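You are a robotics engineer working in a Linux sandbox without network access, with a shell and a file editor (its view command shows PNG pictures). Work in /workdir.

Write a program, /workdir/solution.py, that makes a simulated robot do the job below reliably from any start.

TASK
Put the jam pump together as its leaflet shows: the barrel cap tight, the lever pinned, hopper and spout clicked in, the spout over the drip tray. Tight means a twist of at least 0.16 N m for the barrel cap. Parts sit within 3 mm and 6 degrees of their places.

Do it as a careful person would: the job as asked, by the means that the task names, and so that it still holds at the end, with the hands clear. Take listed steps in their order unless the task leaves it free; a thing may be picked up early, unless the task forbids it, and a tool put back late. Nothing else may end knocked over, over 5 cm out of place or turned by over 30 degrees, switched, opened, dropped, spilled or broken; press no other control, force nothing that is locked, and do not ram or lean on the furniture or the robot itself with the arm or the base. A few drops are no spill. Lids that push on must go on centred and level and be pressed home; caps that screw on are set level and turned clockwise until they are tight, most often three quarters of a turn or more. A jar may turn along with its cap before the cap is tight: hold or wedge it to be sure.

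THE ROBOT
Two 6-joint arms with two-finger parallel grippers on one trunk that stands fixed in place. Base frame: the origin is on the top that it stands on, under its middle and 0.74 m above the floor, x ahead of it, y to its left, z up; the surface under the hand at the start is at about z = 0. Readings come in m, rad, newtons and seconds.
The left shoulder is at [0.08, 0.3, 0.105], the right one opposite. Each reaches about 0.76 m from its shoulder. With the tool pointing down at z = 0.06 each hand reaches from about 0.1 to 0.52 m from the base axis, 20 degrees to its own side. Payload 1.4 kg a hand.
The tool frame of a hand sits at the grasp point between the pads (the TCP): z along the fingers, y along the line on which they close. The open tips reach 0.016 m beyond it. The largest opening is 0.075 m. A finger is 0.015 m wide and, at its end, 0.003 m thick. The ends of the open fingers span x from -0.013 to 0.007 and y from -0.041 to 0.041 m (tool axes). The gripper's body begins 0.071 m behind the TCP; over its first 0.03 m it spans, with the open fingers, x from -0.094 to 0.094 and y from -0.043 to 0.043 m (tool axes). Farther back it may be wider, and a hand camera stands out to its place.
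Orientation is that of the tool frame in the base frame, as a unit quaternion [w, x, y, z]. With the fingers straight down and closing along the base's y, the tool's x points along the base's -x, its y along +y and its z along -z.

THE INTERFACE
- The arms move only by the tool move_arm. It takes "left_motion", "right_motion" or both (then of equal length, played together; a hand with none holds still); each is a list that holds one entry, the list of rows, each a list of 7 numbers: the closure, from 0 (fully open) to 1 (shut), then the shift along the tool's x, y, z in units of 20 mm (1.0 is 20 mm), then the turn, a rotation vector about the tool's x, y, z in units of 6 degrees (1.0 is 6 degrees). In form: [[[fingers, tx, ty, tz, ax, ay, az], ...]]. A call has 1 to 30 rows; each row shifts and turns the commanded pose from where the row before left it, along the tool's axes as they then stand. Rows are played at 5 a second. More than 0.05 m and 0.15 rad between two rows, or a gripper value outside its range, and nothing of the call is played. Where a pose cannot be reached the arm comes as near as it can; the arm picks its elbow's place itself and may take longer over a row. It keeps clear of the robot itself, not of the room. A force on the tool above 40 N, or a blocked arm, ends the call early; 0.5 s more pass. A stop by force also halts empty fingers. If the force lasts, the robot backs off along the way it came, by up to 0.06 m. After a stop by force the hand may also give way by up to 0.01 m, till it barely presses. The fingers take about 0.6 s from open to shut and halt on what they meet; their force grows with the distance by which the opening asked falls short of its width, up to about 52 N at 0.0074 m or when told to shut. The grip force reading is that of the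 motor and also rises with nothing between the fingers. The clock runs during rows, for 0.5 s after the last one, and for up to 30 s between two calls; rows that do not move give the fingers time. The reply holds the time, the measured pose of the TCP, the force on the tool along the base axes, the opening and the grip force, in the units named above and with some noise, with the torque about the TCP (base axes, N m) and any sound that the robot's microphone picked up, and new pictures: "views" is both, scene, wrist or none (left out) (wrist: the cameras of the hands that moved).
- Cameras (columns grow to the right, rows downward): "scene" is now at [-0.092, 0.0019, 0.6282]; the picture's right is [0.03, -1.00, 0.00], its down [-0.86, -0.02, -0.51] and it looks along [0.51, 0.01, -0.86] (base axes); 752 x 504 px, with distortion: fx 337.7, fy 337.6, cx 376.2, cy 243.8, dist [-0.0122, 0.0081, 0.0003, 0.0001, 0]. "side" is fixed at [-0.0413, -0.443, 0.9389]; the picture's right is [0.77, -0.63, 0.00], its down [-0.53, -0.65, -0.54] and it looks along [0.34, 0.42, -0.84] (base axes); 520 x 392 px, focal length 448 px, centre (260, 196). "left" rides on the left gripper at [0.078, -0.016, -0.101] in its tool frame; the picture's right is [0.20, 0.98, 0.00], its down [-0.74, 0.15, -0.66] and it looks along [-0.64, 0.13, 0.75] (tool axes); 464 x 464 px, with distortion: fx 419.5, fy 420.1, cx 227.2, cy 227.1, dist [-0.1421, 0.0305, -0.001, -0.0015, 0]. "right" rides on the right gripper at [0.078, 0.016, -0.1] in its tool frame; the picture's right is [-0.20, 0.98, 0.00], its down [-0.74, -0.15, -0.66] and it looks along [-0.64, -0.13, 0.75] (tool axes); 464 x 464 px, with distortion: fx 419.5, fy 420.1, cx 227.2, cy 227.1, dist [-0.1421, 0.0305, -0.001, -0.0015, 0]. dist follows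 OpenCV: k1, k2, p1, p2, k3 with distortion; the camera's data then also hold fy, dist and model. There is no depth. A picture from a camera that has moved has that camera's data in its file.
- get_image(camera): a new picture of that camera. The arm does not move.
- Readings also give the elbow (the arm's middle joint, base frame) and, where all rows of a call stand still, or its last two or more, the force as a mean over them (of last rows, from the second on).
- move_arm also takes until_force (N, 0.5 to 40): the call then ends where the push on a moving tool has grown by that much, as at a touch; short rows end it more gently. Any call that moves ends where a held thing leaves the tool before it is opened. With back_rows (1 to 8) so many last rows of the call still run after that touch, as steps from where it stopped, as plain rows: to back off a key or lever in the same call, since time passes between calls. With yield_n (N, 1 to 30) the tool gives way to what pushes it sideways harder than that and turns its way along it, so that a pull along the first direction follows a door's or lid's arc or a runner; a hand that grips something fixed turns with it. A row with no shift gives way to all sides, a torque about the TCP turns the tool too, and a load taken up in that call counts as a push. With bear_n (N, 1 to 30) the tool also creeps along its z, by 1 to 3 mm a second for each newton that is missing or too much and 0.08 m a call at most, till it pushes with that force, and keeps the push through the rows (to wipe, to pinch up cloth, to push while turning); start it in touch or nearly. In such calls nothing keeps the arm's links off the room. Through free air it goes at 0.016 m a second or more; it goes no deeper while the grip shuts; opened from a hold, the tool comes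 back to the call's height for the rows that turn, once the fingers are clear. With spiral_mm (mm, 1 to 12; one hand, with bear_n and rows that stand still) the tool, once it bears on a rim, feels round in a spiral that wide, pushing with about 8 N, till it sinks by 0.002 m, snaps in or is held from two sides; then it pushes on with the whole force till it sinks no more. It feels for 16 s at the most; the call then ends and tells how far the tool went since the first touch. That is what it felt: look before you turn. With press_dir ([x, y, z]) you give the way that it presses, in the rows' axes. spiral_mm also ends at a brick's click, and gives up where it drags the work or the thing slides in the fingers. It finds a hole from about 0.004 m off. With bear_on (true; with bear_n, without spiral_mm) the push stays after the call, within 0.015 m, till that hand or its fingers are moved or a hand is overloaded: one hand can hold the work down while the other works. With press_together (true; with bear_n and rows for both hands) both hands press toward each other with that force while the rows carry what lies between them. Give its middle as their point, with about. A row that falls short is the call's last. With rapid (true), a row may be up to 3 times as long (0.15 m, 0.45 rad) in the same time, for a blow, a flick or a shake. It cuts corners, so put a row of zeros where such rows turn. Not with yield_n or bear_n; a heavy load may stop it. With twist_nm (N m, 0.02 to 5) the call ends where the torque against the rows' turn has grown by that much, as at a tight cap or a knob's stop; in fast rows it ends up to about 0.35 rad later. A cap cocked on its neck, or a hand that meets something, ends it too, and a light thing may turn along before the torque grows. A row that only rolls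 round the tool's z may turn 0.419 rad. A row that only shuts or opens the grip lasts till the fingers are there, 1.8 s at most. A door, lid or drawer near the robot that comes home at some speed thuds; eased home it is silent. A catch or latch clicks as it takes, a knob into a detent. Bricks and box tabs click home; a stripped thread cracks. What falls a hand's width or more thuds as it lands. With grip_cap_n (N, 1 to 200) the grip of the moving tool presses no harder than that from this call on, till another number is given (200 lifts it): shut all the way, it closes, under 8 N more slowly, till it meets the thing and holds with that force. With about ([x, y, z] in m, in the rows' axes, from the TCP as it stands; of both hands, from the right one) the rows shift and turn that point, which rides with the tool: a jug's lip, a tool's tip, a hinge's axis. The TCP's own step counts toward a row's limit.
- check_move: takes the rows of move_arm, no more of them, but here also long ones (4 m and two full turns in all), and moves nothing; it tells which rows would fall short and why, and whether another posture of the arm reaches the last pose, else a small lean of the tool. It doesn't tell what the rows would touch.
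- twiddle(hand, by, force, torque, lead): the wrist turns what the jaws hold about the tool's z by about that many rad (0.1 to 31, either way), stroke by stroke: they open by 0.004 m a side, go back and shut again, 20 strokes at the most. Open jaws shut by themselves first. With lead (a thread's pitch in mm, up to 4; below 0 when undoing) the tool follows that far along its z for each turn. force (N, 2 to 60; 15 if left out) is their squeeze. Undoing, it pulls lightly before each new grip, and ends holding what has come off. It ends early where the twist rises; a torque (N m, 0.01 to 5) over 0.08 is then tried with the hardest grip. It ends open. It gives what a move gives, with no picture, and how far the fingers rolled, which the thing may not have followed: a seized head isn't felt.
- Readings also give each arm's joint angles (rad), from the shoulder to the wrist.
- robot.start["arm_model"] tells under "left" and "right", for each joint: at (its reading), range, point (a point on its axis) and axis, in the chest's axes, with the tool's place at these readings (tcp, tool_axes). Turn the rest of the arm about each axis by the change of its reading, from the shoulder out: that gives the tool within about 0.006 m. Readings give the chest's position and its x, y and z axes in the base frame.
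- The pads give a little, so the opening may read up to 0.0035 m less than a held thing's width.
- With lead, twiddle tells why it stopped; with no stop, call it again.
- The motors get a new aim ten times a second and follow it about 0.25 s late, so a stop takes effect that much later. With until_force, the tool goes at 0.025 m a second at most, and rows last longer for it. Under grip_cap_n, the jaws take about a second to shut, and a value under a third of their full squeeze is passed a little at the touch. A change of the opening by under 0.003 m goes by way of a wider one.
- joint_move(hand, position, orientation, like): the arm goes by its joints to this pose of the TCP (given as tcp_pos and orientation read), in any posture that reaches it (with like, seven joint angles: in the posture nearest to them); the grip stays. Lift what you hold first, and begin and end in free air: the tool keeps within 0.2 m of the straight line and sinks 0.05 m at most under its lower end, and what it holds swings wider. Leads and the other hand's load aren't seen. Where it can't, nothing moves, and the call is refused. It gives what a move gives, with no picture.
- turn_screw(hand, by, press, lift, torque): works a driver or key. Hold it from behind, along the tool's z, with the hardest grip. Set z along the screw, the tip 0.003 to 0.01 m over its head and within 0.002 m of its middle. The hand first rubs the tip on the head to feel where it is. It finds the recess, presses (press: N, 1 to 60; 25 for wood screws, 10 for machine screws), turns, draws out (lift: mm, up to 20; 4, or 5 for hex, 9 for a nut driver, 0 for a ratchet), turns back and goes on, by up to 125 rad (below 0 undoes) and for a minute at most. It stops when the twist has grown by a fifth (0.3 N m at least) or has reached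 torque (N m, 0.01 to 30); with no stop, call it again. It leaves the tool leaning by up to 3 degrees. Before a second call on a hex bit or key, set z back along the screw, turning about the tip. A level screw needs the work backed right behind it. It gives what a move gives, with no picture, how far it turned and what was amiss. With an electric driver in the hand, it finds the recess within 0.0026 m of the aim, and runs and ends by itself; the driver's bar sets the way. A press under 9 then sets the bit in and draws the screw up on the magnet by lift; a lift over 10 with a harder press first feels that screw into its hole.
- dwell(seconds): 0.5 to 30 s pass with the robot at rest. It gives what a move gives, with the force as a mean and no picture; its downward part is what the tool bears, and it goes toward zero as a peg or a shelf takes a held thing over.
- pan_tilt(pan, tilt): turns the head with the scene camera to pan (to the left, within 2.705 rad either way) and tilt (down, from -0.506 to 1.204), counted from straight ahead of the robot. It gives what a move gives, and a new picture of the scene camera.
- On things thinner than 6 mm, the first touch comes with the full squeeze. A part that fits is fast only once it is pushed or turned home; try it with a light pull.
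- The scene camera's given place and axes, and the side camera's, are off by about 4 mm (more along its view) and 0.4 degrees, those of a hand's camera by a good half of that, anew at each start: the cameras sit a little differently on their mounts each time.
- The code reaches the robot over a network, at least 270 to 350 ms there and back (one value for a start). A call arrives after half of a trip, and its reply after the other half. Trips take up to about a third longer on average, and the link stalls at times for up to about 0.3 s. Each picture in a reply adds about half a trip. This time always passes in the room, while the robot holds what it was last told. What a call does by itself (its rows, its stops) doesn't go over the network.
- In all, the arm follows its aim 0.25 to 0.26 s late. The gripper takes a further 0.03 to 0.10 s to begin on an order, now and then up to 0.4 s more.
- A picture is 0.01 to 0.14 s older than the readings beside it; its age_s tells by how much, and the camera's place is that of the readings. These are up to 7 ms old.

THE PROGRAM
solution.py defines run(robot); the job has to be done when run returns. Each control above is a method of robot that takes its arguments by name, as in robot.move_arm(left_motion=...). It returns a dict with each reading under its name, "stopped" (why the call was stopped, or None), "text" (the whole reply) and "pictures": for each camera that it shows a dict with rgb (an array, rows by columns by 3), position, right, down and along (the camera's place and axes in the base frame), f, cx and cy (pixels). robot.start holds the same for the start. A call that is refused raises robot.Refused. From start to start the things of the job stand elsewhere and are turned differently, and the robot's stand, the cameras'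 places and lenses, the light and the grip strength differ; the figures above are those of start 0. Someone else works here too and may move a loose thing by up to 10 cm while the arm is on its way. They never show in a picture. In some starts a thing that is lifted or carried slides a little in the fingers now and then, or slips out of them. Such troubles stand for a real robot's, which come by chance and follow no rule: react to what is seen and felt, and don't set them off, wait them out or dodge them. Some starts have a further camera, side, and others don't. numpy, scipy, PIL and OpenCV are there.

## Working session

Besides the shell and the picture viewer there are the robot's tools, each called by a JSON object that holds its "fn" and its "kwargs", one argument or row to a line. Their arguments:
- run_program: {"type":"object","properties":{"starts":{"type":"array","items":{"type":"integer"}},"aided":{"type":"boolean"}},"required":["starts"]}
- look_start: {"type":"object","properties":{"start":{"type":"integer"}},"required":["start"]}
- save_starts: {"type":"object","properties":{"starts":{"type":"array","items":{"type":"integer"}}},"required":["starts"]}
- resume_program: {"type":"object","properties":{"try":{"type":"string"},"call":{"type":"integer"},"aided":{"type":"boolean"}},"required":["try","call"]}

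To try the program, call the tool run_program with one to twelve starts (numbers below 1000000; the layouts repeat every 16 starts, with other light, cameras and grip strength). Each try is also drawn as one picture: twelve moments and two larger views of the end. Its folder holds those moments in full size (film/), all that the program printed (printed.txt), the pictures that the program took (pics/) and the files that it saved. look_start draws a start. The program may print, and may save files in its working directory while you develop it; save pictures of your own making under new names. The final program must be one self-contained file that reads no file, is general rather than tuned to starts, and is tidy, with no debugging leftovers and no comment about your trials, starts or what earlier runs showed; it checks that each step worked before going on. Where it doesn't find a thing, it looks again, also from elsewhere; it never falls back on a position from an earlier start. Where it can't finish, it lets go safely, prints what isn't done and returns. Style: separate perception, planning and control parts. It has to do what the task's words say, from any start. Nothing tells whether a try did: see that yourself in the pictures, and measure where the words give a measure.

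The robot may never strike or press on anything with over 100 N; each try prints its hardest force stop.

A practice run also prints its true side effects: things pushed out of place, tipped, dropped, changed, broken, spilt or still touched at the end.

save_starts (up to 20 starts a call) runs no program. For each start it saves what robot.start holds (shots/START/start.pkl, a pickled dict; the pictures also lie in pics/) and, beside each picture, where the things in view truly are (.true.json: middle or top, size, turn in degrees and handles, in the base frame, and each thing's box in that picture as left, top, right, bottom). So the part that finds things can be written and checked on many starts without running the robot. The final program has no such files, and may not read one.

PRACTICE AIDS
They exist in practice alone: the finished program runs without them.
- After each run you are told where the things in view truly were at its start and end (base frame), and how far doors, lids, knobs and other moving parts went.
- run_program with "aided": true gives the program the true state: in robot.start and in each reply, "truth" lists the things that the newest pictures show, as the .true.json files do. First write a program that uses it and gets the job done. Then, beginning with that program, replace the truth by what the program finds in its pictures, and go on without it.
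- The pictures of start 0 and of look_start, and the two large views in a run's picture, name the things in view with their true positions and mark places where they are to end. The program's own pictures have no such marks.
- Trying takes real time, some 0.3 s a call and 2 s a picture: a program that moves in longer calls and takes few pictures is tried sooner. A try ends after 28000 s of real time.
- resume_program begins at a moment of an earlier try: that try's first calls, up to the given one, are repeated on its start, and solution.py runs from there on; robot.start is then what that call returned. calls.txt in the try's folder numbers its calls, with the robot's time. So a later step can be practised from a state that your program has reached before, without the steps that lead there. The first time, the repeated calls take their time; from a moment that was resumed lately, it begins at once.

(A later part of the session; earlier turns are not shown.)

```bash
cd /workdir; wc -l src/*.py; grep -n "not where it was" src/*.py; cut -c1-130 runs/032_start173/calls.txt | sed -n '520,720p' | awk '{print $1,$2,$3,$4,$5,$6,$7,$8}' | head -210
```

```text
    17 src/00_header.py
   190 src/10_geometry.py
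   177 src/20_shapes.py
   176 src/22_parts.py
    90 src/24_body.py
   199 src/30_edges.py
   154 src/32_belief.py
   174 src/34_tracking.py
   433 src/36_finding.py
   191 src/40_room.py
   185 src/42_steps.py
   348 src/44_planner.py
   266 src/50_arms.py
   686 src/60_job.py
  3286 total
src/36_finding.py:305:        """The part is not where it was believed to be, and may have fallen over; or it has still not turned up."""
src/60_job.py:14:    """A part is not where it was believed to be."""
src/60_job.py:17:        super().__init__(f"the {name} is not where it was")
520 1142.5 s move_arm    
521 1143.6 s move_arm    
522 1144.6 s move_arm    
523 1145.7 s move_arm    
524 1146.8 s move_arm    
525 1147.9 s move_arm    
526 1149.0 s move_arm    
527 1150.1 s move_arm    
528 1151.1 s move_arm    
529 1152.2 s move_arm    
530 1153.3 s move_arm    
531 1154.7 s move_arm    
532 1156.0 s move_arm    
533 1157.3 s move_arm    
534 1158.6 s move_arm    
535 1160.0 s move_arm    
536 1161.1 s move_arm    
537 1164.2 s move_arm    
538 1165.3 s move_arm    
539 1166.4 s move_arm    
540 1168.2 s move_arm    
541 1170.3 s move_arm    
542 1171.4 s move_arm    
543 1177.8 s move_arm    
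544 1179.3 s move_arm    
545 1180.3 s move_arm    
546 1182.5 s pan_tilt    
547 1187.5 s move_arm    
548 1188.8 s pan_tilt    
549 1191.7 s pan_tilt    
550 1194.7 s pan_tilt    
551 1202.5 s move_arm    
552 1203.5 s move_arm    
553 1206.7 s move_arm    
554 1207.8 s move_arm    
555 1215.4 s move_arm    
556 1222.3 s move_arm    
557 1224.4 s move_arm    
558 1225.5 s move_arm    
559 1233.7 s move_arm    
560 1235.8 s move_arm    
561 1242.7 s move_arm    
562 1245.8 s move_arm    
563 1246.8 s move_arm    
564 1255.3 s move_arm    
565 1260.1 s move_arm    
566 1261.2 s move_arm    
567 1264.7 s move_arm    
568 1265.8 s move_arm    
569 1269.2 s move_arm    
570 1270.3 s move_arm    
571 1278.7 s move_arm    
572 1281.4 s move_arm    
573 1282.5 s move_arm    
574 1291.1 s move_arm    
575 1293.3 s move_arm    
576 1294.5 s move_arm    
577 1302.8 s move_arm    
578 1306.5 s move_arm    
579 1307.5 s move_arm    
580 1316.6 s move_arm    
581 1318.4 s move_arm    
582 1319.5 s move_arm    
583 1323.9 s move_arm    
584 1326.9 s move_arm    
585 1328.0 s move_arm    
586 1334.8 s move_arm    
587 1339.8 s move_arm    
588 1340.9 s move_arm    
589 1343.7 s pan_tilt    
590 1349.2 s move_arm    
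591 1350.5 s pan_tilt    
592 1354.8 s pan_tilt    
593 1357.7 s pan_tilt    
594 1367.3 s move_arm    
595 1368.4 s move_arm    
596 1375.7 s move_arm    
597 1376.8 s move_arm    
598 1390.9 s move_arm    
599 1393.8 s move_arm    
600 1394.9 s move_arm    
601 1407.0 s move_arm    
602 1411.2 s move_arm    
603 1412.3 s move_arm    
604 1423.5 s move_arm    
605 1425.8 s move_arm    
606 1426.9 s move_arm    
607 1434.0 s move_arm    
608 1437.3 s move_arm    
609 1438.3 s move_arm    
610 1449.8 s move_arm    
611 1452.5 s move_arm    
612 1453.5 s move_arm    
613 1461.8 s move_arm    
614 1465.9 s move_arm    
615 1472.8 s move_arm    
616 1476.5 s move_arm    
617 1477.5 s move_arm    
618 1486.9 s move_arm    
619 1488.0 s move_arm    
620 1495.0 s move_arm    
621 1496.0 s move_arm    
622 1497.1 s move_arm    
623 1505.0 s move_arm    
624 1506.1 s move_arm    
625 1513.2 s move_arm    
626 1517.1 s move_arm    
627 1518.1 s move_arm    
628 1525.2 s move_arm    
629 1529.6 s move_arm    
630 1530.7 s move_arm    
631 1537.1 s move_arm    
632 1542.8 s move_arm    
633 1543.8 s move_arm    
634 1550.9 s move_arm    
635 1557.0 s move_arm    
636 1558.0 s move_arm    
637 1560.8 s move_arm    
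638 1566.5 s move_arm    
639 1567.5 s joint_move    
640 1568.7 s move_arm    
641 1571.2 s pan_tilt    
642 1575.6 s move_arm    
643 1577.0 s pan_tilt    
644 1581.1 s pan_tilt    
645 1585.0 s pan_tilt    
646 1594.6 s move_arm    
647 1596.1 s move_arm    
648 1597.2 s move_arm    
649 1607.5 s move_arm    
650 1612.7 s move_arm    
651 1613.8 s move_arm    
652 1624.8 s move_arm    
653 1626.0 s move_arm    
654 1632.4 s move_arm    
655 1633.4 s move_arm    
656 1641.9 s move_arm    
657 1648.7 s move_arm    
658 1650.8 s move_arm    
659 1651.9 s move_arm    
660 1668.7 s move_arm    
661 1675.2 s move_arm    
662 1676.2 s move_arm    
663 1686.2 s move_arm    
664 1689.1 s move_arm    
665 1690.1 s move_arm    
666 1699.2 s move_arm    
667 1705.5 s move_arm    
668 1706.5 s move_arm    
669 1715.3 s move_arm    
670 1719.3 s move_arm    
671 1720.4 s move_arm    
672 1730.6 s move_arm    
673 1734.4 s move_arm    
674 1735.5 s move_arm    
675 1744.5 s move_arm    
676 1750.8 s move_arm    
677 1751.9 s move_arm    
678 1759.5 s move_arm    
679 1760.6 s move_arm    
680 1765.8 s move_arm    
681 1772.8 s move_arm    
682 1774.9 s move_arm    
683 1776.0 s move_arm    
684 1784.4 s move_arm    
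685 1786.5 s move_arm    
686 1792.2 s move_arm    
687 1793.3 s move_arm    
688 1795.9 s pan_tilt    
689 1801.8 s move_arm    
690 1803.2 s pan_tilt    
691 1807.4 s pan_tilt    
692 1810.9 s pan_tilt    
693 1817.5 s move_arm    
694 1818.5 s move_arm    
695 1827.5 s move_arm    
696 1828.7 s move_arm    
697 1837.7 s move_arm    
698 1843.8 s move_arm    
699 1844.9 s move_arm    
700 1853.5 s move_arm    
701 1856.9 s move_arm    
702 1858.0 s move_arm    
703 1862.5 s move_arm    
704 1865.0 s move_arm    
705 1866.8 s move_arm    
706 1867.9 s move_arm    
707 1882.4 s move_arm    
708 1884.6 s move_arm    
709 1889.7 s move_arm    
710 1890.8 s move_arm    
711 1898.6 s move_arm    
712 1899.6 s move_arm    
713 1909.7 s move_arm    
714 1910.8 s move_arm    
715 1920.7 s move_arm    
716 1927.3 s move_arm    
717 1928.4 s move_arm    
718 1937.8 s move_arm    
719 1944.7 s move_arm    
720 1947.1 s move_arm    
```

```bash
cd /workdir; sed -n 185,433p src/36_finding.py
```

```text
    def judge(self, name, frame, shift=3.0, angle=6.0):
        """Fits a thing near a pose on the table, and scores its edges and colours; None if too little of it shows."""
        shape, placed = SHAPES[name], self.back @ frame
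        if placed[2, 3] < 0.03 or self._colours(shape, placed)[1] < 0.3:
            return None
        hidden = self._hidden(apply(placed, shape.cloud), 5 * MM)
        others = [(*known, MM) for known, points in zip(self.known, hidden) if points.any()]
        fit = locate(self.whole, shape, placed, lying_spread(name, frame, shift, angle), others)
        if fit is None:
            return None
        points = apply(fit.placed, shape.cloud)
        shown = self.whole.shows(self.whole.project(points), 0) & ~np.any(self._hidden(points, -MM), 0)
        colours, on_wood = self._colours(shape, fit.placed)
        score = 1.4 * fit.support + 0.6 * colours.item() - max(0.0, 0.92 - shown.mean()) - 0.2 * max(0.0, 0.9 - on_wood)
        return Sighting(name, self.camera @ fit.placed, score - 0.08 * (frame[2, 2] < -0.9), self.camera[:3, 3])

    def _moved_to(self, frame, point, pixel):
        """The frame slid over the table till a point of it shows at the pixel."""
        point = apply(frame, point)
        return shifted(frame, self.at_height(pixel, point[2])[0] - point)

    def _guesses(self, name, rests):
        """Scores and poses from sliding the thing, in each of its turns, over each blob of its colour and size."""
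        shape, found = SHAPES[name], []
        colour = max((colour for colour, _ in shape.patches if colour), key=lambda c: c != "grey" and c != "black")
        corners = np.concatenate([corners for own, corners in shape.patches if own == colour])
        size = np.linalg.norm(np.ptp(corners, axis=0))
        for blob in self.blobs({colour, "black"} if name in ("lever", "hopper") else {colour}):
            centre, extent = (blob.min(0) + blob.max(0)) / 2, np.ptp(blob, axis=0).max() + 1
            scale = self.picture.focal[0] / apply(self.back, self.at_height(centre, 0.0))[0, 2]
            if not 0.12 * size < extent / scale < 2 * size + 0.1 or len(blob) < 0.004 * (size * scale) ** 2 + 3:
                continue
            reach = min(MAP_BORDER, int(max(extent / 2, 0.55 * size * scale - extent / 2)) + 3)
            for rest in rests:
                count = 1 if name in ROUND_AXIS and abs(rest[2, 2]) > 0.99 else 36 if size > 0.1 else 24
                for yaw in np.arange(count // 2 if name == "tray" else count) * 2 * math.pi / count:
                    frame = self._moved_to(turn(EZ, yaw) @ rest, corners.mean(0), centre)
                    placed = self.back @ frame
                    bonus, _ = self._colours(shape, placed, reach)
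                    for score, best in best_shifts(self.picture, shape, placed, reach, count=1, bonus=bonus):
                        pixel = self.picture.project(apply(best, corners.mean(0)))
                        found.append((score, self._moved_to(frame, corners.mean(0), pixel)))
        return sorted(found, key=lambda guess: -guess[0])

    def sightings(self, name, upset=False):
        """The likeliest poses of a thing in this picture, best first; an upset one may have toppled, or lean."""
        rests, tried = [pose()] + (TOPPLED[name] if upset else []), []
        for _, frame in self._guesses(name, rests):
            if len(tried) < 6 and all(differs(frame, other) for other in tried):
                tried.append(frame)
        seen = list(filter(None, (self.judge(name, frame) for frame in tried)))
        if seen and name == "lever":
            seen += filter(None, (self.judge(name, frame) for frame in max(seen, key=SCORE).twins(rests)))
        return sorted(filter(None, map(self._propped, seen) if upset else seen), key=SCORE, reverse=True)

    def _propped(self, seen):
        """The sighting anew with the part raised, if it overlaps something that it can only lie on."""
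        frame = propped(seen.name, seen.frame, [(shape, self.camera @ placed) for shape, placed in self.known])
        if frame is None:
            return seen
        pixel = self.picture.project(apply(self.back, seen.middle))
        return self.judge(seen.name, self._moved_to(frame, np.mean(SHAPES[seen.name].bounds, 0), pixel))

    def clutter(self):
        """Boxes round whatever else lies on the open table, the higher the larger it is."""
        inner = (slice(MAP_BORDER, -MAP_BORDER),) * 2
        mask = (np.max([plane[inner] for plane in self.maps.values()], 0) > 0.6) & self.open_table
        labels, count = ndimage.label(grown(~grown(~mask, 2), 2))
        for k in range(1, count + 1):
            middle, size, angle = cv2.minAreaRect(self.ground[labels == k][:, :2].astype(np.float32) / MM)
            if min(size) > 15:
                shape = Shape()
                shape.box(-size[0] / 2, size[0] / 2, -size[1] / 2, size[1] / 2, 0, np.clip(0.4 * min(size), 12, 65))
                yield shape, flat_pose(*np.multiply(middle, MM), angle * DEG)


class Finder:
    """Finds the parts that the belief lacks, and keeps book on where they may still be."""

    def __init__(self, belief, tracker):
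        self.belief, self.tracker = belief, tracker
        self.area, self.cells, self.chances = np.array([(-0.2, -0.8), (0.75, 0.8)]), None, None
        self.leads, self.has_new_loss = [], False
        self.upset = {}  # for each part that has gone astray, the places at which it was missed

    @property
    def missing(self):
        return [name for name in BY_SIZE if name not in self.belief.parents]

    def search(self, picture, with_plate=False):
        return Search(picture, self.belief.where(picture.camera), self.area, self._solids(), with_plate)

    def _adopt(self, picture, sighting):
        name, frame = sighting.name, sighting.frame
        if lies_flat(frame):
            frame = flat_pose(*frame[:2, 3], yaw_of(frame))
        self.belief.put(name, None, frame, lying_spread(name, frame, 8, 8))
        self.tracker.follow(picture, name, least_points=10, least_support=0.3)
        self.leads = [lead for lead in self.leads
                      if lead.name != name and np.linalg.norm(lead.middle - sighting.middle) > 0.02]

    def find_base(self, picture):
        """Looks for the pump's base, and for the leaflet that stands behind it; returns whether the base shows."""
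        seen = self.search(picture).sightings("base")
        if not seen or seen[0].merit < SURE:
            return False
        self._adopt(picture, seen[0])
        middle = self.belief.where("base")[:2, 3]
        self.belief.put("leaflet", None, flat_pose(*middle + (0.155, 0.03), 0), on_table(40, 3))
        self.area = middle + WORK_AREA
        cells = np.array(list(itertools.product(*(np.arange(*ends, 0.025) for ends in self.area.T), [0.008])))
        cells[SHAPES["base"].distance(apply(inv(self.belief.where("base")), cells)) < 0.008, 2] = 0.02
        self.cells = cells[cdist(cells, [arm_root(hand) for hand in HANDS]).min(1) < 0.68]
        self.chances = self._chances_near([middle], 0.35)
        return True

    def _chances_near(self, places, radius):
        return 0.01 + np.exp(-0.5 * (cdist(self.cells[:, :2], places).min(1) / radius) ** 2)

    def lose(self, name):
        """The part is not where it was believed to be, and may have fallen over; or it has still not turned up."""
        places, is_new = self.upset.setdefault(name, []), name in self.belief.parents
        if is_new:
            places.append(bounding_ball(name, self.belief.where(name))[0][:2])
            self.belief.forget(name)
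            self.leads = []
        places = [place for each in self.missing for place in self.upset.get(each, ())]
        if places:
            self.chances = self._chances_near(places, 0.1) if is_new \
                else self.chances + 0.2 * self._chances_near(places, 0.1)
        self.has_new_loss = True

    def _stray(self, seen):
        """How much farther a sighting is from where the part was missed than a part usually gets."""
        places = self.upset.get(seen.name)
        return max(0.0, cdist([seen.middle[:2]], places).min() - 0.15) if places else 0.0

    def may_lean(self, name, clutter):
        """Whether a part that was found anew lies close to something, or has been missed before."""
        points = apply(self.belief.where(name), SHAPES[name].cloud)
        gaps = [shape.distance(apply(inv(frame), points)).min() for shape, frame in self._solids(name) + clutter]
        return name != "ball" and (min(gaps) < 0.012 or len(self.upset.get(name, ())) > 1)

    def check(self, picture):
        """Loses each loose part that the picture does not show where it lay."""
        for name in BY_SIZE:
            if self.belief.parents.get(name, "lost") is None and self.tracker.misses(picture, name):
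                self.lose(name)

    def _convinces(self, seen):
        """One clear view is enough, or two fair ones from different places; an upset part needs a close one."""
        if not seen.is_close:
            return seen.merit > SURE and seen.name not in self.upset
        others = [lead.merit for lead in self.leads if lead.agrees(seen) and np.linalg.norm(lead.eye - seen.eye) > 0.05
                  and (lead.is_close or seen.merit > 0 or seen.name not in self.upset)]
        return seen.merit > SURE or any(seen.merit + other > 0 for other in others)

    def scan(self, picture):
        """Looks for all missing parts in a picture; one that has fallen may also lie on the pump's plate."""
        fallen = [name for name in self.missing if name in self.upset and name not in RED_PARTS]
        searches = [self.search(picture, with_plate) for with_plate in (False, True)[:1 + bool(fallen)]]
        points, _ = self.targets()
        clarity = self.clarity(picture, searches[0].camera, points)
        trust = 0.5 if self.has_new_loss and picture.camera == "scene camera" else 0.9
        self.chances *= 1 - trust * np.minimum(3 * clarity[:len(self.cells)], 1)
        for lead, share in zip(self.leads, clarity[len(self.cells):]):
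            lead.chance *= 1 - 0.9 * share
        for name in self.missing:
            seen = self._sightings(name, searches[:1 + (name in fallen)])
            if seen and self._convinces(seen[0]):
                self._adopt(picture, seen[0])
                for search in searches:
                    search.cover(SHAPES[name], self.belief.where(name))
            else:
                self._note_leads(seen)

    def _sightings(self, name, searches):
        """The fair sightings of a part, new ones and those that earlier pictures suggest, best first."""
        seen = [each for search in searches for each in search.sightings(name, name in self.upset)]
        leads = [lead for lead in self.leads if lead.name == name]
        seen += filter(None, (searches[-1].judge(name, lead.frame, 6, 10) for lead in leads[:4]))
        for each in seen:
            each.score -= min(self._stray(each), 0.15)
        return sorted((each for each in seen if each.merit > DOUBTFUL), key=SCORE, reverse=True)

    def _note_leads(self, seen):
        """Keeps the two best sightings for a closer look; one that has had such looks is worth less."""
        for each in seen[:1] + [other for other in seen[1:] if differs(other.frame, seen[0].frame)][:1]:
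            repeats = sum(lead.is_close for lead in self.leads if lead.agrees(each))
            each.chance = 30 * math.exp(6 * min(each.merit, 0.3) - min(10 * self._stray(each), 2.5)) * 0.15 ** repeats
            self.leads = sorted(self.leads + [each], key=SCORE, reverse=True)

    def targets(self):
        """The places where a missing part may be, and their chances."""
        cells = apply(inv(self.belief.where("leaflet")), self.cells)
        free = ~SHAPES["leaflet"].hides(cells - 0.02 * EX, 100 * EZ, 0.0)
        for shape, frame in self._solids():
            free &= shape.distance(apply(inv(frame), self.cells)) > 0.008
        return np.vstack([self.cells] + [lead.middle for lead in self.leads]), \
            np.r_[self.chances * free, [lead.chance for lead in self.leads]]

    def _solids(self, but=None):
        things = [(SHAPES[name], self.belief.where(name)) for name in self.belief.things() if name != but]
        walls = [(SURROUNDINGS, self.belief.where("leaflet"))] if "leaflet" in self.belief.parents else []
        return [(STAND, pose())] + things + walls

    def clarity(self, picture, camera, points, but=None, margin=0.008):
        """How well, from 0 to 1, such a picture shows each point when the camera is at that pose."""
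        local = apply(inv(camera), points)
        shown = (local[:, 2] > 0.1) & picture.shows(picture.project(local), 30)
        for shape, frame in self._solids(but):
            back = inv(frame)
            shown[shown] = ~shape.hides(apply(back, points[shown]), apply(back, camera[:3, 3]), margin)
        distance = np.linalg.norm(local, axis=1)
        return shown * np.minimum(0.33 * camera[2, 3] / distance ** 2, 1)

    def focus(self):
        """The place round which a missing part is likeliest."""
        points, chances = self.targets()
        return points[(np.exp(-0.5 * (cdist(points, points) / 0.05) ** 2) @ chances * (chances > 0) + chances).argmax()]

    def give_up_on(self, place):
        self.chances[np.linalg.norm(self.cells - place, axis=1) < 0.05] *= 0.3
        for lead in self.leads:
            lead.chance *= 0.3 if np.linalg.norm(lead.middle - place) < 0.05 else 1.0

    def colour_shares(self, picture, name, frames):
        """How much of a part's bright colour shows for each pose that it may have; 1 where none is in view."""
        search, shares = Search(picture, self.belief.where(picture.camera), self.area, []), []
        patches = [patch for patch in SHAPES[name].patches if patch[0] in ("red", "blue", "gold") and name not in FAINT]
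        for frame in frames:
            values = []
            for colour, corners in patches:
                inward = corners.mean(0) - corners
                points = apply(frame, np.r_[corners + 0.1 * inward, corners + 0.4 * inward])
                points = points[self.clarity(picture, search.camera, points, name, -MM) > 0]
                x, y = np.rint(picture.project(apply(search.back, points))).astype(int).T + MAP_BORDER
                values += list(search.maps[colour][y, x])
            shares.append(np.mean(values) if len(values) > 8 else 1.0)
        return np.array(shares)

    def shows_ball(self, picture):
        """Whether the red of the ball shows in the pump's neck."""
        search = Search(picture, self.belief.where(picture.camera), self.area, [])
        top = apply(search.back @ self.belief.where("base"), np.r_[NECK, 74] * MM)
        x, y = np.rint(picture.project(top)).astype(int) + MAP_BORDER
        return (search.maps["red"][y - 12:y + 13, x - 12:x + 13] > 0.6).sum() > 40
```

```bash
cd /workdir; sed -n 1,330p src/60_job.py
```

```text
# ======================================================================================
# Control, part 2: taking, carrying and fitting parts
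# ======================================================================================

FEELING_FORCE, RESTING_FORCE, LIGHT_GRIP = 2.5, 1.5, 10.0
SEARCH = [(0.0, 0.0)] * 2 + [(radius * math.sin(2 * math.pi * k / count), radius * math.cos(2 * math.pi * k / count))
                             for radius, order in ((0.002, (0, 3, 1, 4, 2, 5)), (0.0038, range(8)))
                             for count in [len(order)] for k in order]
THREAD_PITCH, CAP_RELEASE = 0.002, 0.064
SEATED_TWIST, TIGHT_TWIST, TIGHTENING_TWIST, TIGHTENING_GRIP = 0.16, 0.28, 0.5, 45.0


class Gone(Trouble):
    """A part is not where it was believed to be."""

    def __init__(self, name):
        super().__init__(f"the {name} is not where it was")
        self.name = name


class Hands:
    """The moves that the job is made of, each guided and checked by the hand's camera."""

    def __init__(self, link, planner, tracker):
        self.link, self.arms, self.belief, self.planner, self.tracker = link, link.arms, link.belief, planner, tracker

    def route(self, hand, goal):
        arm, name = self.arms[hand], self.belief.held(hand)
        load = apply(self.belief.local(name), SHAPES[name].cloud) if name else None
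        return PathFinder(self.planner.room(hand), arm.q, goal, arm.width, load, self.planner.random).find(arm.trail)

    def travel(self, hand, goal):
        waypoints = self.route(hand, goal)
        if waypoints is None:
            raise Trouble(f"the {hand} arm finds no free way")
        self.arms[hand].follow(waypoints)

    def park(self, hand):
        if np.abs(self.arms[hand].q - PARKED).max() > 0.05:
            self.travel(hand, PARKED)

    def reach(self, hand, tool, alone=True):
        if alone:
            self.park(OTHER[hand])
        goal = self.arms[hand].model.joints(tool)
        if joint_margin(goal[None])[0] < 0.02:
            raise Trouble(f"the {hand} arm does not reach")
        self.travel(hand, goal)
        self.arms[hand].anchor()

    def _close_in(self, move, up):
        """Brings the open fingers round the part, down the direction up, looking at it again on the way."""
        arm, name, belief = self.arms[move.hand], move.step.name, self.belief
        if belief.parents[name] is None:
            belief.loosen(name, lying_spread(name, belief.where(name), 3, 3))
        height = STANDOFF
        for _ in range(6):
            picture, before = arm.look(), move.tool(belief.where(name))
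            if not self.tracker.follow(picture, name) and height == STANDOFF and self.tracker.misses(picture, name):
                raise Gone(name)
            self.tracker.follow_all(picture, (name,))
            if gap(before, move.tool(belief.where(name)))[0] < (0.006 if height == STANDOFF else 0.003):
                height = 0.02 if height == STANDOFF else 0.0
            arm.way_out = (STANDOFF - height) * up
            arm.settle(shifted(move.tool(belief.where(name)), height * up), tolerance=0.8 * MM + 0.06 * height)
            if not height:
                return
        raise Gone(name)

    def take(self, move):
        """Grasps a part on the table, on the pump or in the other hand, and finds how it sits in the fingers."""
        arm, step, belief = self.arms[move.hand], move.step, self.belief
        giver = OTHER[move.hand]
        if move.meeting is not None:
            self.reach(giver, move.meeting @ inv(belief.local(step.name)))
            self.look_at_load(giver)
            belief.loosen(step.name, slide_spread(belief.local(step.name), 2, 7) + spread(0.5, 2))
        up = step.approach(belief.where(step.name))
        arm.open(move.opening)
        self.reach(move.hand, shifted(move.tool(belief.where(step.name)), STANDOFF * up), alone=move.meeting is None)
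        self._close_in(move, up)
        offset = log6(inv(arm.tool) @ belief.where(step.name) @ move.turn @ move.grasp)
        if not arm.shut(step.squeeze, step.width):
            arm.open(move.opening)
            raise Gone(step.name)
        sits = exp6(offset * (1, 0, 1, 0, 1, 0)) @ inv(move.grasp)
        belief.put(step.name, move.hand, sits, slide_spread(sits, 1.0, 2.0) + spread(0.3, 1.0))
        if move.meeting is not None:
            arm.way_out, self.arms[giver].way_out = None, -STANDOFF * self.arms[giver].tool[:3, 2]
            self.arms[giver].open(self.arms[giver].width + 0.014)
            self.arms[giver].withdraw()
        elif not step.has_entered(belief):
            arm.way_out = STANDOFF * EZ
        if not self.finishes_in_place(step):
            arm.withdraw()
        self.look_at_load(move.hand)

    def finishes_in_place(self, step):
        """A part that is in its opening stays there, unless its catch has to be set anew."""
        return step.has_entered(self.belief) and not step.clicks

    def look_at_load(self, hand):
        """Takes a picture and finds the held part in it, allowing for a slide in the fingers."""
        picture = self.arms[hand].look()
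        self.tracker.follow_held(picture, self.belief.held(hand))
        return picture

    def push(self, hand, goal, point, way, inside, most):
        """Feeds a point of the tool toward where goal puts it, till it clicks or is stuck; gently till it is inside."""
        arm, force, resting, clicks = self.arms[hand], 0.0, RESTING_FORCE, STEP[self.belief.held(hand)].clicks
        short = (apply(goal, point) - apply(arm.tool, point)) @ way
        if clicks:
            self.link.catch = None
        for _ in range(60):
            stride = 0.008 if 0.012 < short < inside else 0.003
            reached = arm.bear(shifted(goal, (stride - short) * way), point, force * way)
            before, short = short, (apply(goal, point) - apply(reached, point)) @ way
            limit = most if short < inside else FEELING_FORCE
            if clicks and self.link.catch == "shut":
                arm.bear(reached, point, resting * way)
                if self.link.catch == "shut":
                    return
                resting += RESTING_FORCE
                continue
            if short < -0.008 or (before - short < 0.25 * stride and force >= limit):
                break
            if before - short < 0.25 * stride:
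                force = min(limit, max(force + FEELING_FORCE, 1.4 * force))
        arm.relax()

    def let_go(self, hand, step, parent, away):
        """Opens the fingers as far as there is room, and draws the hand back; the part now hangs on parent."""
        arm = self.arms[hand]
        tool, stays = arm.tool, inv(self.belief.where(parent)) @ self.belief.where(step.name)
        arm.way_out = away
        arm.open(max(self.planner.rater(hand, step).widest(tool, away), arm.width + 0.003))
        self.belief.put(step.name, parent, stays, spread(1.5, 2))
        arm.settle(tool, tolerance=MM)
        arm.withdraw()

    def leave_on_pump(self, hand, step):
        way = self.belief.where("base")[:3, :3] @ step.way
        self.let_go(hand, step, "base", -(step.hollow + step.entry + 0.02) * way)

    def lay_down(self, hand, step, rest):
        """Sets the held part on the table."""
        arm, name, belief = self.arms[hand], step.name, self.belief
        _, turns = self.planner.rater(hand, step).picks(rest, step.loose, grasp=inv(belief.local(name)))
        rest = rest @ turns[0]
        self.reach(hand, shifted(rest @ inv(belief.local(name)), STANDOFF * EZ))
        self.look_at_load(hand)
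        goal, arm.way_out = rest @ inv(belief.local(name)), STANDOFF * EZ
        arm.settle(shifted(goal, 0.006 * EZ), tolerance=1.5 * MM)
        self.push(hand, goal, np.zeros(3), -EZ, 0.0, FEELING_FORCE)
        self.let_go(hand, step, None, STANDOFF * EZ)
        frame = flat_pose(*belief.where(name)[:2, 3], yaw_of(belief.where(name))) if tilt_of(rest) < 0.5 else rest
        belief.put(name, None, frame, lying_spread(name, frame, 3, 4))
        self.tracker.follow(arm.look(), name)

    def lower(self, hand):
        """Sets the held part down on whatever lies under it."""
        arm = self.arms[hand]
        with contextlib.suppress(Trouble):
            self.push(hand, shifted(arm.tool, -arm.tool[2, 3] * EZ), np.zeros(3), -EZ, 1.0, FEELING_FORCE)
        self.let_go(hand, STEP[self.belief.held(hand)], None, STANDOFF * EZ)

    def insert(self, hand, step):
        """Brings the held part to its place on the pump and feeds it in, feeling round for the opening if need be.

        Returns how far it stays short of its goal.
        """
        arm, belief, base = self.arms[hand], self.belief, self.belief.where("base")
        in_place, across = self.finishes_in_place(step), np.array([EX, np.cross(step.way, EX)])
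        if in_place:
            place = min(step.goal @ step.goal_turns, key=lambda frame: gap(base @ frame, belief.where(step.name))[1])
        else:
            place = step.goal @ self.planner.rater(hand, step).places(base, inv(belief.local(step.name)))[1][0]

        def aim(offset=(0, 0)):
            frame, sits = belief.where("base"), belief.local(step.name)
            return frame @ shifted(place, offset @ across) @ inv(sits), apply(sits, step.tip), frame[:3, :3] @ step.way

        def line_up(offset, clear, looks):
            for _ in range(looks):
                picture = self.look_at_load(hand)
                self.tracker.follow(picture, "base")
                self.tracker.follow_all(picture, ("base", step.name))
                goal, point, way = aim(offset)
                miss = arm.miss(shifted(goal, -clear * way), point, way)
                arm.settle(shifted(goal, -clear * way), point, way)
                if miss < 0.8 * MM:
                    return

        goal, _, way = aim()
        if not in_place:
            self.reach(hand, shifted(goal, -(step.entry + 0.03) * way))
        clear, jams, arm.way_out = step.entry, 0, -(step.entry + 0.01) * way
        for tries, offset in enumerate(SEARCH):
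            if tries or not in_place:
                line_up(offset, clear, 3 if tries < 2 else 1)
            goal, point, way = aim(offset)
            if not step.push:
                arm.glide(goal)
                return 0.0
            self.push(hand, goal, point, way, step.inside, step.push)
            if step.clicks and self.link.catch == "shut":
                return 0.0
            self.look_at_load(hand)
            goal, point, way = aim()
            short = (apply(goal, point) - apply(arm.tool, point)) @ way
            if short < step.entered:
                return short
            jams += short < step.inside
            clear = step.entry if short < step.inside else min(step.entry, short + 0.005)
            arm.glide(shifted(arm.tool, (short - clear) * way))
            if jams > 3:
                break
        raise Trouble(f"the {step.name} does not go in")

    def seat_lever(self, hand, step):
        """Lowers the lever into the fork a little short of its place, and slides it back against the stop."""
        arm, back = self.arms[hand], self.belief.where("base")[:3, 0]
        short = self.insert(hand, dataclasses.replace(step, goal=shifted(step.goal, -LEVER_SHORT * EX)))
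        hinge = self.belief.local(step.name)[:3, 3]
        self.push(hand, shifted(arm.tool, LEVER_SHORT * back), hinge, back, 0.0, FEELING_FORCE)
        return short

    def straighten(self, move):
        """Closes the fingers lightly round a part's place on the pump, which pushes the part there."""
        arm, step = self.arms[move.hand], move.step
        arm.open(move.opening)
        self.reach(move.hand, shifted(move.tool(self.belief.where(step.name)), STANDOFF * EZ))
        self._close_in(move, EZ)
        arm.settle(move.tool(self.belief.where("base") @ step.home))
        arm.shut(LIGHT_GRIP, step.width)
        arm.open(move.opening)
        arm.withdraw()

    def screw_on(self, hand, step):
        """Turns the cap clockwise, stroke by stroke, till it is tight."""
        arm, belief, rater = self.arms[hand], self.belief, self.planner.rater(hand, step)
        sits, base = belief.local(step.name), belief.where("base")
        point, height = sits[:3, 3], (inv(base) @ arm.tool @ sits)[2, 3]

        def arc(stride):
            """Tool poses round the cap's axis, from where the hand is to as far as it gets."""
            cap = base @ flat_pose(*step.goal[:2, 3], yaw_of(inv(base) @ arm.tool @ sits), max(height, step.home[2, 3]))
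            tools = np.array([cap @ turn(EZ, k * stride) @ inv(sits) for k in range(int(2.6 / abs(stride)))])
            ratings = np.r_[1.0, rater.rate(tools[1:, None], CAP_RELEASE), 0.0]
            return tools[:1 + np.flatnonzero(ratings[:np.argmin(ratings > 0)] > 0.2)[-1]]

        def regrip(force, most):
            arm.relax()
            arm.open(CAP_RELEASE)
            arm.sweep(arc(7 * DEG)[:most], point, np.zeros(3))
            arm.settle(arc(DEG)[0], tolerance=MM)
            if not arm.shut(force, step.width):
                raise Trouble("the fingers lost the cap")

        def bears_twist():
            """Twists with a hard grip; the cap is tight if the twist builds up instead of turning it on."""
            regrip(TIGHTENING_GRIP, 7)
            borne = 0
            for _ in range(16):
                arm.bear(arc(DEG)[0], point, -2 * EZ, -TIGHTENING_TWIST * EZ)
                borne += arm.twist > TIGHT_TWIST
                if borne == 3:
                    return True
            return False

        arm.lag.unload()
        for _ in range(20):
            tools = arc(-4 * DEG)
            for first in range(0, len(tools), 12):
                stop = arm.sweep(tools[first:first + 12], point, -3 * EZ, twist_nm=0.35)
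                height -= THREAD_PITCH * len(tools[first:first + 12]) * 4 / 360
                if stop or arm.twist > SEATED_TWIST:
                    if bears_twist():
                        return arm.relax()
                    break
            regrip(step.squeeze, None)
        raise Trouble("the cap does not get tight")

    def fit(self, hand, step):
        """Puts the held part on the pump and makes it fast; returns whether it felt and sounded so."""
        short = self.seat_lever(hand, step) if step.name == "lever" else self.insert(hand, step)
        home = self.link.catch == "shut" if step.clicks else short < 0.004
        if not home and not step.has_entered(self.belief):
            raise Trouble(f"the {step.name} sticks on its way in")
        if home and step.name == "cap":
            self.screw_on(hand, step)
        self.leave_on_pump(hand, step)
        return home and self.link.catch != "open"

    def put_aside(self, move):
        if move.step.name == "spout" and move.carries:
            goal = inv(self.belief.where("base")) @ move.rest
            self.insert(move.hand, dataclasses.replace(STEP["spout"], goal=goal, push=FEELING_FORCE))
            self.leave_on_pump(move.hand, STEP["spout"])
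        else:
            self.lay_down(move.hand, move.step, move.rest)


# ======================================================================================
# Control, part 3: moving the cameras to find things and to check them
# ======================================================================================

HEAD_VIEWS = ((0.0, 0.95), (0.6, 1.1), (-0.6, 1.1))  # pan from the pump's bearing, and tilt
FIRST_RISE = np.array([-0.03, 0.0, 0.15])


class Scout:
    """Aims the head and the hands' cameras."""

    def __init__(self, hands, finder):
        self.hands, self.finder, self.link, self.belief = hands, finder, hands.link, hands.belief
        self.arms, self.planner, self.tracker, self.lenses = hands.arms, hands.planner, hands.tracker, {}

    def _park(self):
        with self._wary():
            for hand in HANDS:
                self.hands.park(hand)

    def _open(self, hand):
        """Takes empty fingers out of their camera's view."""
        if self.arms[hand].width < FULL_OPENING - MM and not self.belief.held(hand):
            self.arms[hand].open(FULL_OPENING)

    def _head_picture(self, pan, tilt):
        picture = Picture(self.link.call("pan_tilt", pan=pan, tilt=tilt)["pictures"]["scene"], "scene camera")
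```

```bash
cd /workdir; sed -n 330,686p src/60_job.py; ls runs/032_start173/pics | grep -i scene | head -80 | tr '\n' ' '
```

```text
        picture = Picture(self.link.call("pan_tilt", pan=pan, tilt=tilt)["pictures"]["scene"], "scene camera")
        self.belief.nominal["head"] = picture.frame
        picture.blocked = arms_mask(picture, self.belief)
        return picture

    def _head_pictures(self):
        """Pictures across the table, the first of them round the pump."""
        x, y = self.belief.where("base")[:2, 3]
        return (self._head_picture(math.atan2(y, x + 0.09) + pan, tilt) for pan, tilt in HEAD_VIEWS)

    def _look(self, hand, views):
        """A picture from the first of the views to which there is a way, or None."""
        self.hands.park(OTHER[hand])
        waypoints = next(filter(None, (self.hands.route(hand, q) for q in views[:3])), None)
        if waypoints is None:
            return None
        self.arms[hand].follow(waypoints)
        self._open(hand)
        picture = self.arms[hand].look()
        picture.blocked |= arms_mask(picture, self.belief)
        self.tracker.follow(picture, "base", least_points=80)
        self.tracker.follow_all(picture, ("base",))
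        return picture

    def _camera(self, hand, q):
        return self.belief.arm(hand).tool(q) @ self.belief.local(hand + " camera")

    def _wary(self):
        return self.planner.wary_of(self.finder.missing, self.finder.upset)

    def wake(self):
        """Finds how the hands' cameras sit, and takes the hands up and out of the head's view."""
        for hand, arm in self.arms.items():
            self._open(hand)
            self.lenses[hand] = arm.look()
            self.tracker.follow_fingers(copy.copy(self.lenses[hand]), hand)
            arm.way_out = FIRST_RISE
            arm.withdraw()

    def survey(self):
        """Finds the pump and the parts, gauges both arms on the pump, and notes what else is in the way."""
        self._park()
        pictures = (self._head_picture(pan, tilt) for tilt in (0.95, 0.7, 1.15) for pan in (0, 0.5, -0.5))
        if "base" not in self.belief.parents and not any(map(self.finder.find_base, pictures)):
            raise Trouble("the pump's base is nowhere to be seen")
        overviews = []
        for picture in self._head_pictures():
            for name in ("base", "leaflet"):
                self.tracker.follow(picture, name, least_points=60)
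            self.finder.scan(picture)
            overviews.append(picture)
        for hand in HANDS:
            self._gauge(hand)
        self._look_closer(14)
        self._note_clutter(overviews)
        return True

    def _note_clutter(self, overviews):
        """Outlines anew whatever the head's pictures show on the table besides the parts."""
        self.planner.clutter = []
        for picture in overviews:
            self.belief.nominal["head"] = picture.frame
            self.planner.clutter += self.finder.search(picture).clutter()

    def _gauge(self, hand, count=6):
        """Looks at the pump's base from the postures that tell most about the arm's errors."""
        middle, scale = apply(self.belief.where("base"), (0.02, 0, 0.06)), np.linalg.inv(spread(0.6, 0.2))
        with self._wary():
            views = self.planner.views(hand, middle, 0.2, 0.33)
            views = (views if len(views) > 20 else self.planner.views(hand, middle, 0.3, 0.55))[:80]
            for _ in range(min(count, len(views))):
                spreads = [self.belief.expect(hand + " camera", "base", {hand: q})[1] for q in views]
                travel = np.abs(views - self.arms[hand].q).max(1)
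                gains = np.linalg.slogdet(np.eye(6) + scale @ spreads)[1] - 0.3 * travel
                views = views[np.argsort(gains)[::-1]]
                self._look(hand, views)
                views = views[1:]

    def _look_closer(self, most):
        """Takes a hand's camera to wherever a missing part is likeliest, till all are found."""
        for _ in range(most):
            if not self.finder.missing:
                return
            with self._wary():
                focus, (points, chances), options = self.finder.focus(), self.finder.targets(), []
                near = np.linalg.norm(points - focus, axis=1) < 0.2
                for hand, farthest in itertools.product(HANDS, (0.3, CLOSE)):
                    for q in self.planner.views(hand, focus, farthest - 0.12, farthest, 0.6)[:20]:
                        clarity = self.finder.clarity(self.lenses[hand], self._camera(hand, q), points[near])
                        options.append((clarity @ chances[near], hand, q))
                options.sort(key=lambda option: -option[0])
                picture = options and self._look(options[0][1], [q for _, hand, q in options if hand == options[0][1]])
            if picture:
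                self.finder.scan(picture)
            self.finder.give_up_on(focus)

    def glance(self):
        """Checks that the loose parts still lie where they did."""
        self.finder.check(next(self._head_pictures()))

    def search(self):
        """Looks for the missing parts, first with the head and then from close by; they may have shifted others."""
        self._park()
        overviews = []
        for picture in self._head_pictures():
            self.finder.check(picture)
            self.finder.scan(picture)
            overviews.append(picture)
        lost = self.finder.missing
        self._look_closer(10)
        self.finder.has_new_loss = False
        for name in lost:
            if name in self.belief.parents and self.finder.may_lean(name, self.planner.clutter):
                self._study(STEP[name])
        self._note_clutter(overviews)

    def _study(self, step):
        """Finds the height and the tilt of a loose part from several sides, or loses it if none of them shows it."""
        lying = self.belief.where(step.name)
        level = adjoint(pose(np.mean(SHAPES[step.name].bounds, 0), lying[:3, :3].T))
        self.belief.loosen(step.name, level @ spread(5, np.array([9, 9, 3])) @ level.T)
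        with self._wary():
            there = dataclasses.replace(step, goal=inv(self.belief.where("base")) @ lying, sinks=0)
            misses = [self.tracker.misses(picture, step.name, 0.62) for picture in self._views_of(there, None)]
        if misses and all(misses):
            self.finder.lose(step.name)

    def _views_of(self, step, hand):
        """Pictures of a part's place on the pump: from where the given hand is, and then from several sides."""
        if hand:
            picture = self.arms[hand].look()
            self.tracker.follow(picture, "base")
            yield picture
        points, taken = apply(self.belief.where("base") @ step.home, SHAPES[step.name].cloud), []
        target = points.mean(0)
        options = [(each, q, self._camera(each, q)) for each in HANDS
                   for q in self.planner.views(each, target, 0.15, 0.3, 1.05 if step.name == "ball" else 0.45)[:40]]

        def worth(option):
            eye = option[2][:3, 3]
            shown = self.finder.clarity(self.lenses[option[0]], option[2], points, step.name, -MM).mean()
            slant, novelty = self._slant(step, eye), sum(np.linalg.norm(eye - other) for other in taken)
            return shown + novelty + 0.2 * (option[0] == hand) - 2 * np.linalg.norm(eye - target) \
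                + (0.5 * slant if step.name == "ball" else -3 * max(0.0, slant - 0.72))

        for _ in range(min(3, len(options))):
            options.sort(key=worth, reverse=True)
            picture = self._look(options[0][0], [q for each, q, _ in options if each == options[0][0]])
            taken.append(options.pop(0)[2][:3, 3])
            if picture:
                yield picture

    def _slant(self, step, eye):
        """How nearly, from 0 to 1, an eye looks along the way on which a part goes in."""
        middle = np.mean(SHAPES[step.name].bounds, 0)
        return abs(unit(apply(inv(self.belief.where("base") @ step.home), eye) - middle) @ step.way)

    def _seating(self, picture, step, slack):
        """By how much a picture speaks for a part's being home rather than short of it; None if it shows neither."""
        poses, scores = self.tracker.fits_on_pump(picture, step.name, *step.seatings())
        colours = self.finder.colour_shares(picture, step.name, self.belief.where("base") @ poses)
        scores -= 0.5 * np.maximum(0.7 - colours, 0)
        if scores.max() < LEAST_SUPPORT:
            return None
        self.belief.put(step.name, "base", poses[scores.argmax()], spread(1.2, 1.5))
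        if self._slant(step, self.belief.where(picture.camera)[:3, 3]) > 0.9:
            return 0.0
        at_home = np.array([step.is_home(placed, slack) for placed in poses])
        too_deep = np.array([step.misfit(placed)[0] + step.sinks < -0.002 for placed in poses])
        return scores[at_home].max(initial=CHANCE_SUPPORT) - scores[~at_home & ~too_deep].max(initial=CHANCE_SUPPORT)

    def inspect(self, step, hand=None, slack=1.0):
        """Whether a part sits at its place on the pump; None if it does not show there."""
        belief, margins, is_askew = self.belief, [], False
        if step.name == "ball":
            belief.put(step.name, "base", step.home, spread(0.5, 0.01))
            return any(map(self.finder.shows_ball, self._views_of(step, hand))) or None
        for picture in self._views_of(step, hand):
            margin = self._seating(picture, step, slack)
            if margin is not None:
                margins.append(margin)
                if not -0.15 < sum(margins) < 0.05:
                    break
            elif not margins:
                belief.loosen(step.name, spread(3.0, 4.0))
                is_askew |= bool(self.tracker.follow(picture, step.name, least_points=40, least_support=0.7))
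        return sum(margins) > -0.04 if margins else False if is_askew else None


# ======================================================================================
# The job
# ======================================================================================

MOST_TROUBLES, MOST_MOVES = 8, 18


class Job:
    """Works through the leaflet, and starts a step afresh whenever something goes wrong."""

    def __init__(self, robot):
        self.belief = Belief()
        self.link, self.planner, tracker = Link(robot, self.belief), Planner(self.belief), Tracker(self.belief)
        self.hands, self.finder = Hands(self.link, self.planner, tracker), Finder(self.belief, tracker)
        self.scout, self.to_do = Scout(self.hands, self.finder), list(STEPS)
        self.fittings = 0           # how often the present part has seemed to go home
        self.pinching = None        # the hand that has picked up a toppled part
        self.grasp_failed = False   # whether there was trouble since the last grasp

    def run(self):
        try:
            self.scout.wake()
            self._persist(self.scout.survey)
            self._work_through(self._advance)
            self.to_do = [STEP["lever"]]
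            self._work_through(self._review)
            print("The jam pump is put together.")
        except Trouble as trouble:
            print(f"Stopped, because {trouble}. Not done: {', '.join(step.name for step in self.to_do)}.")
        self._finish()

    def _work_through(self, action):
        while self.to_do:
            self.fittings = 0
            self._persist(functools.partial(action, self.to_do[0]))
            self.to_do.pop(0)

    def _persist(self, action):
        """Repeats an action till it reports success."""
        troubles = 0
        for _ in range(MOST_MOVES):
            try:
                self._recover()
                if action():
                    return
            except Trouble as trouble:
                troubles, self.grasp_failed = troubles + 1, True
                if troubles > MOST_TROUBLES:
                    raise
                print(f"Trying again: {trouble}.")
                if isinstance(trouble, Gone) and self.belief.parents.get(trouble.name) not in HANDS:
                    self.finder.lose(trouble.name)
        raise Trouble("it takes too many moves")

    def _recover(self):
        """Frees the hands from wherever a trouble has left them; an empty hand goes first."""
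        for hand in sorted(HANDS, key=lambda each: self.belief.held(each) is not None):
            arm, name = self.link.arms[hand], self.belief.held(hand)
            if name and STEP[name].has_entered(self.belief):
                self.hands.leave_on_pump(hand, STEP[name])
            elif name and not arm.grips:
                arm.open(arm.width + 0.006)
                self.finder.lose(name)
            elif arm.grips and not name:
                arm.open(arm.width + 0.014)
            if arm.way_out is not None:
                arm.relax()
                arm.withdraw()

    def _next_move(self, step):
        """A held part goes on to the pump, unless that has failed with this grasp; a pinched one changes hands."""
        name = next(filter(None, map(self.belief.held, HANDS)), None)
        if name is None:
            return self.planner.next_move(step)
        onward = functools.partial(self.planner.next_move, step)
        aside = functools.partial(self.planner.put_aside, STEP[name], self.belief.where(step.name)[:3, 3])
        across = functools.partial(self.planner.hand_over, STEP[name])
        down = functools.partial(self.planner.set_down, STEP[name])
        if self.belief.parents[name] == self.pinching:
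            plans = [down, across] if self.grasp_failed else [across, down]
        elif name != step.name:
            plans = [aside, across, down]
        else:
            plans = [aside, onward, across, down] if self.grasp_failed else [onward, across, down]
        return next((move for move in (plan() for plan in plans) if move.rating > 0), Move(STEP[name]))

    def _advance(self, step):
        """Makes one move toward a step; returns whether the step is then done."""
        self.scout.glance()
        if self.finder.has_new_loss or step.name in self.finder.missing:
            self.scout.search()
        if step.name in self.finder.missing and self._turns_up_in_place(step):
            return True
        move = self._next_move(step)
        if move.rating <= 0:
            if self.belief.parents[move.step.name] not in HANDS:
                self.finder.lose(move.step.name)
            raise Trouble(f"there is no way to move the {move.step.name}")
        if self.belief.parents[move.step.name] != move.hand:
            self._take(move)
        if move.rest is not None:
            self.hands.put_aside(move)
            if not move.carries:
                self.finder.lose(move.step.name)
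        return move.carries and move.rest is None and self._fit(move.hand, step)

    def _take(self, move):
        """Grasps a part; the grasp counts as failed till it has worked."""
        if move.meeting is None:
            self.pinching = None if move.carries else move.hand
        self.planner.failures[move.hand].append(move.tool(self.belief.where(move.step.name)))
        self.hands.take(move)
        self.planner.failures[move.hand].pop()
        self.grasp_failed = False

    def _turns_up_in_place(self, step):
        """Looks on the pump for a part that is not on the table; returns whether there is no more to do for it."""
        self.belief.put(step.name, "base", step.home, spread(3, 4))
        sits = self.scout.inspect(step)
        if sits is None and (not self.fittings or self.link.catch == "open"):
            self.belief.forget(step.name)
            raise Gone(step.name)
        if sits is None:
            print(f"The {step.name} went home by feel and lies nowhere else, but the cameras do not show it.")
        return sits is None or (sits and (self.fittings > 0 or not step.fastens))

    def _fit(self, hand, step):
        fast = self.hands.fit(hand, step)
        self.fittings += fast
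        sits = self.scout.inspect(step, hand, 1.4 ** max(self.fittings - 1, 0))
        if sits is None:
            raise Gone(step.name)
        if not (sits and fast):
            raise Trouble(f"the {step.name} is not home")
        return True

    def _review(self, step):
        """Looks again at a part that has play and that a hand may have brushed; returns whether it is straight."""
        if step.name in self.finder.missing:
            self.belief.put(step.name, "base", step.home, spread(3, 4))
        sits = self.scout.inspect(step, None, 0.9 * 1.3 ** self.fittings)
        if sits is None:
            raise Gone(step.name)
        if sits:
            return True
        move = self.planner.in_place(step)
        if move.rating <= 0:
            raise Trouble(f"there is no way to straighten the {step.name}")
        self.hands.straighten(move)
        self.fittings += 1
        return False

    def _finish(self):
        """Puts down what is still held and takes the hands away."""
        for hand, last_try in itertools.product(HANDS, (False, True)):
            with contextlib.suppress(Trouble):
                self._recover()
                name = self.belief.held(hand)
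                move = name and self.planner.set_down(STEP[name])
                if move and move.rating > 0 and not last_try:
                    self.hands.put_aside(move)
                elif move:
                    self.hands.lower(hand)
                self.hands.park(hand)


def run(robot):
    Job(robot).run()
000_scene.json 000_scene.png 010_scene.json 010_scene.png 011_scene.json 011_scene.png 012_scene.json 012_scene.png 013_scene.json 013_scene.png 114_scene.json 114_scene.png 154_scene.json 154_scene.png 195_scene.json 195_scene.png 222_scene.json 222_scene.png 272_scene.json 272_scene.png 327_scene.json 327_scene.png 449_scene.json 449_scene.png 463_scene.json 463_scene.png 484_scene.json 484_scene.png 536_scene.json 536_scene.png 592_scene.json 592_scene.png 594_scene.json 594_scene.png 595_scene.json 595_scene.png 596_scene.json 596_scene.png 637_scene.json 637_scene.png 639_scene.json 639_scene.png 640_scene.json 640_scene.png 641_scene.json 641_scene.png 691_scene.json 691_scene.png 693_scene.json 693_scene.png 694_scene.json 694_scene.png 695_scene.json 695_scene.png 740_scene.json 740_scene.png 742_scene.json 742_scene.png 743_scene.json 743_scene.png 744_scene.json 744_scene.png 785_scene.json 785_scene.png 787_scene.json 787_scene.png 788_scene.json 788_scene.png 789_scene.json 789_scene.png 855_scene.json 855_scene.png 892_scene.json 892_scene.png 
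```

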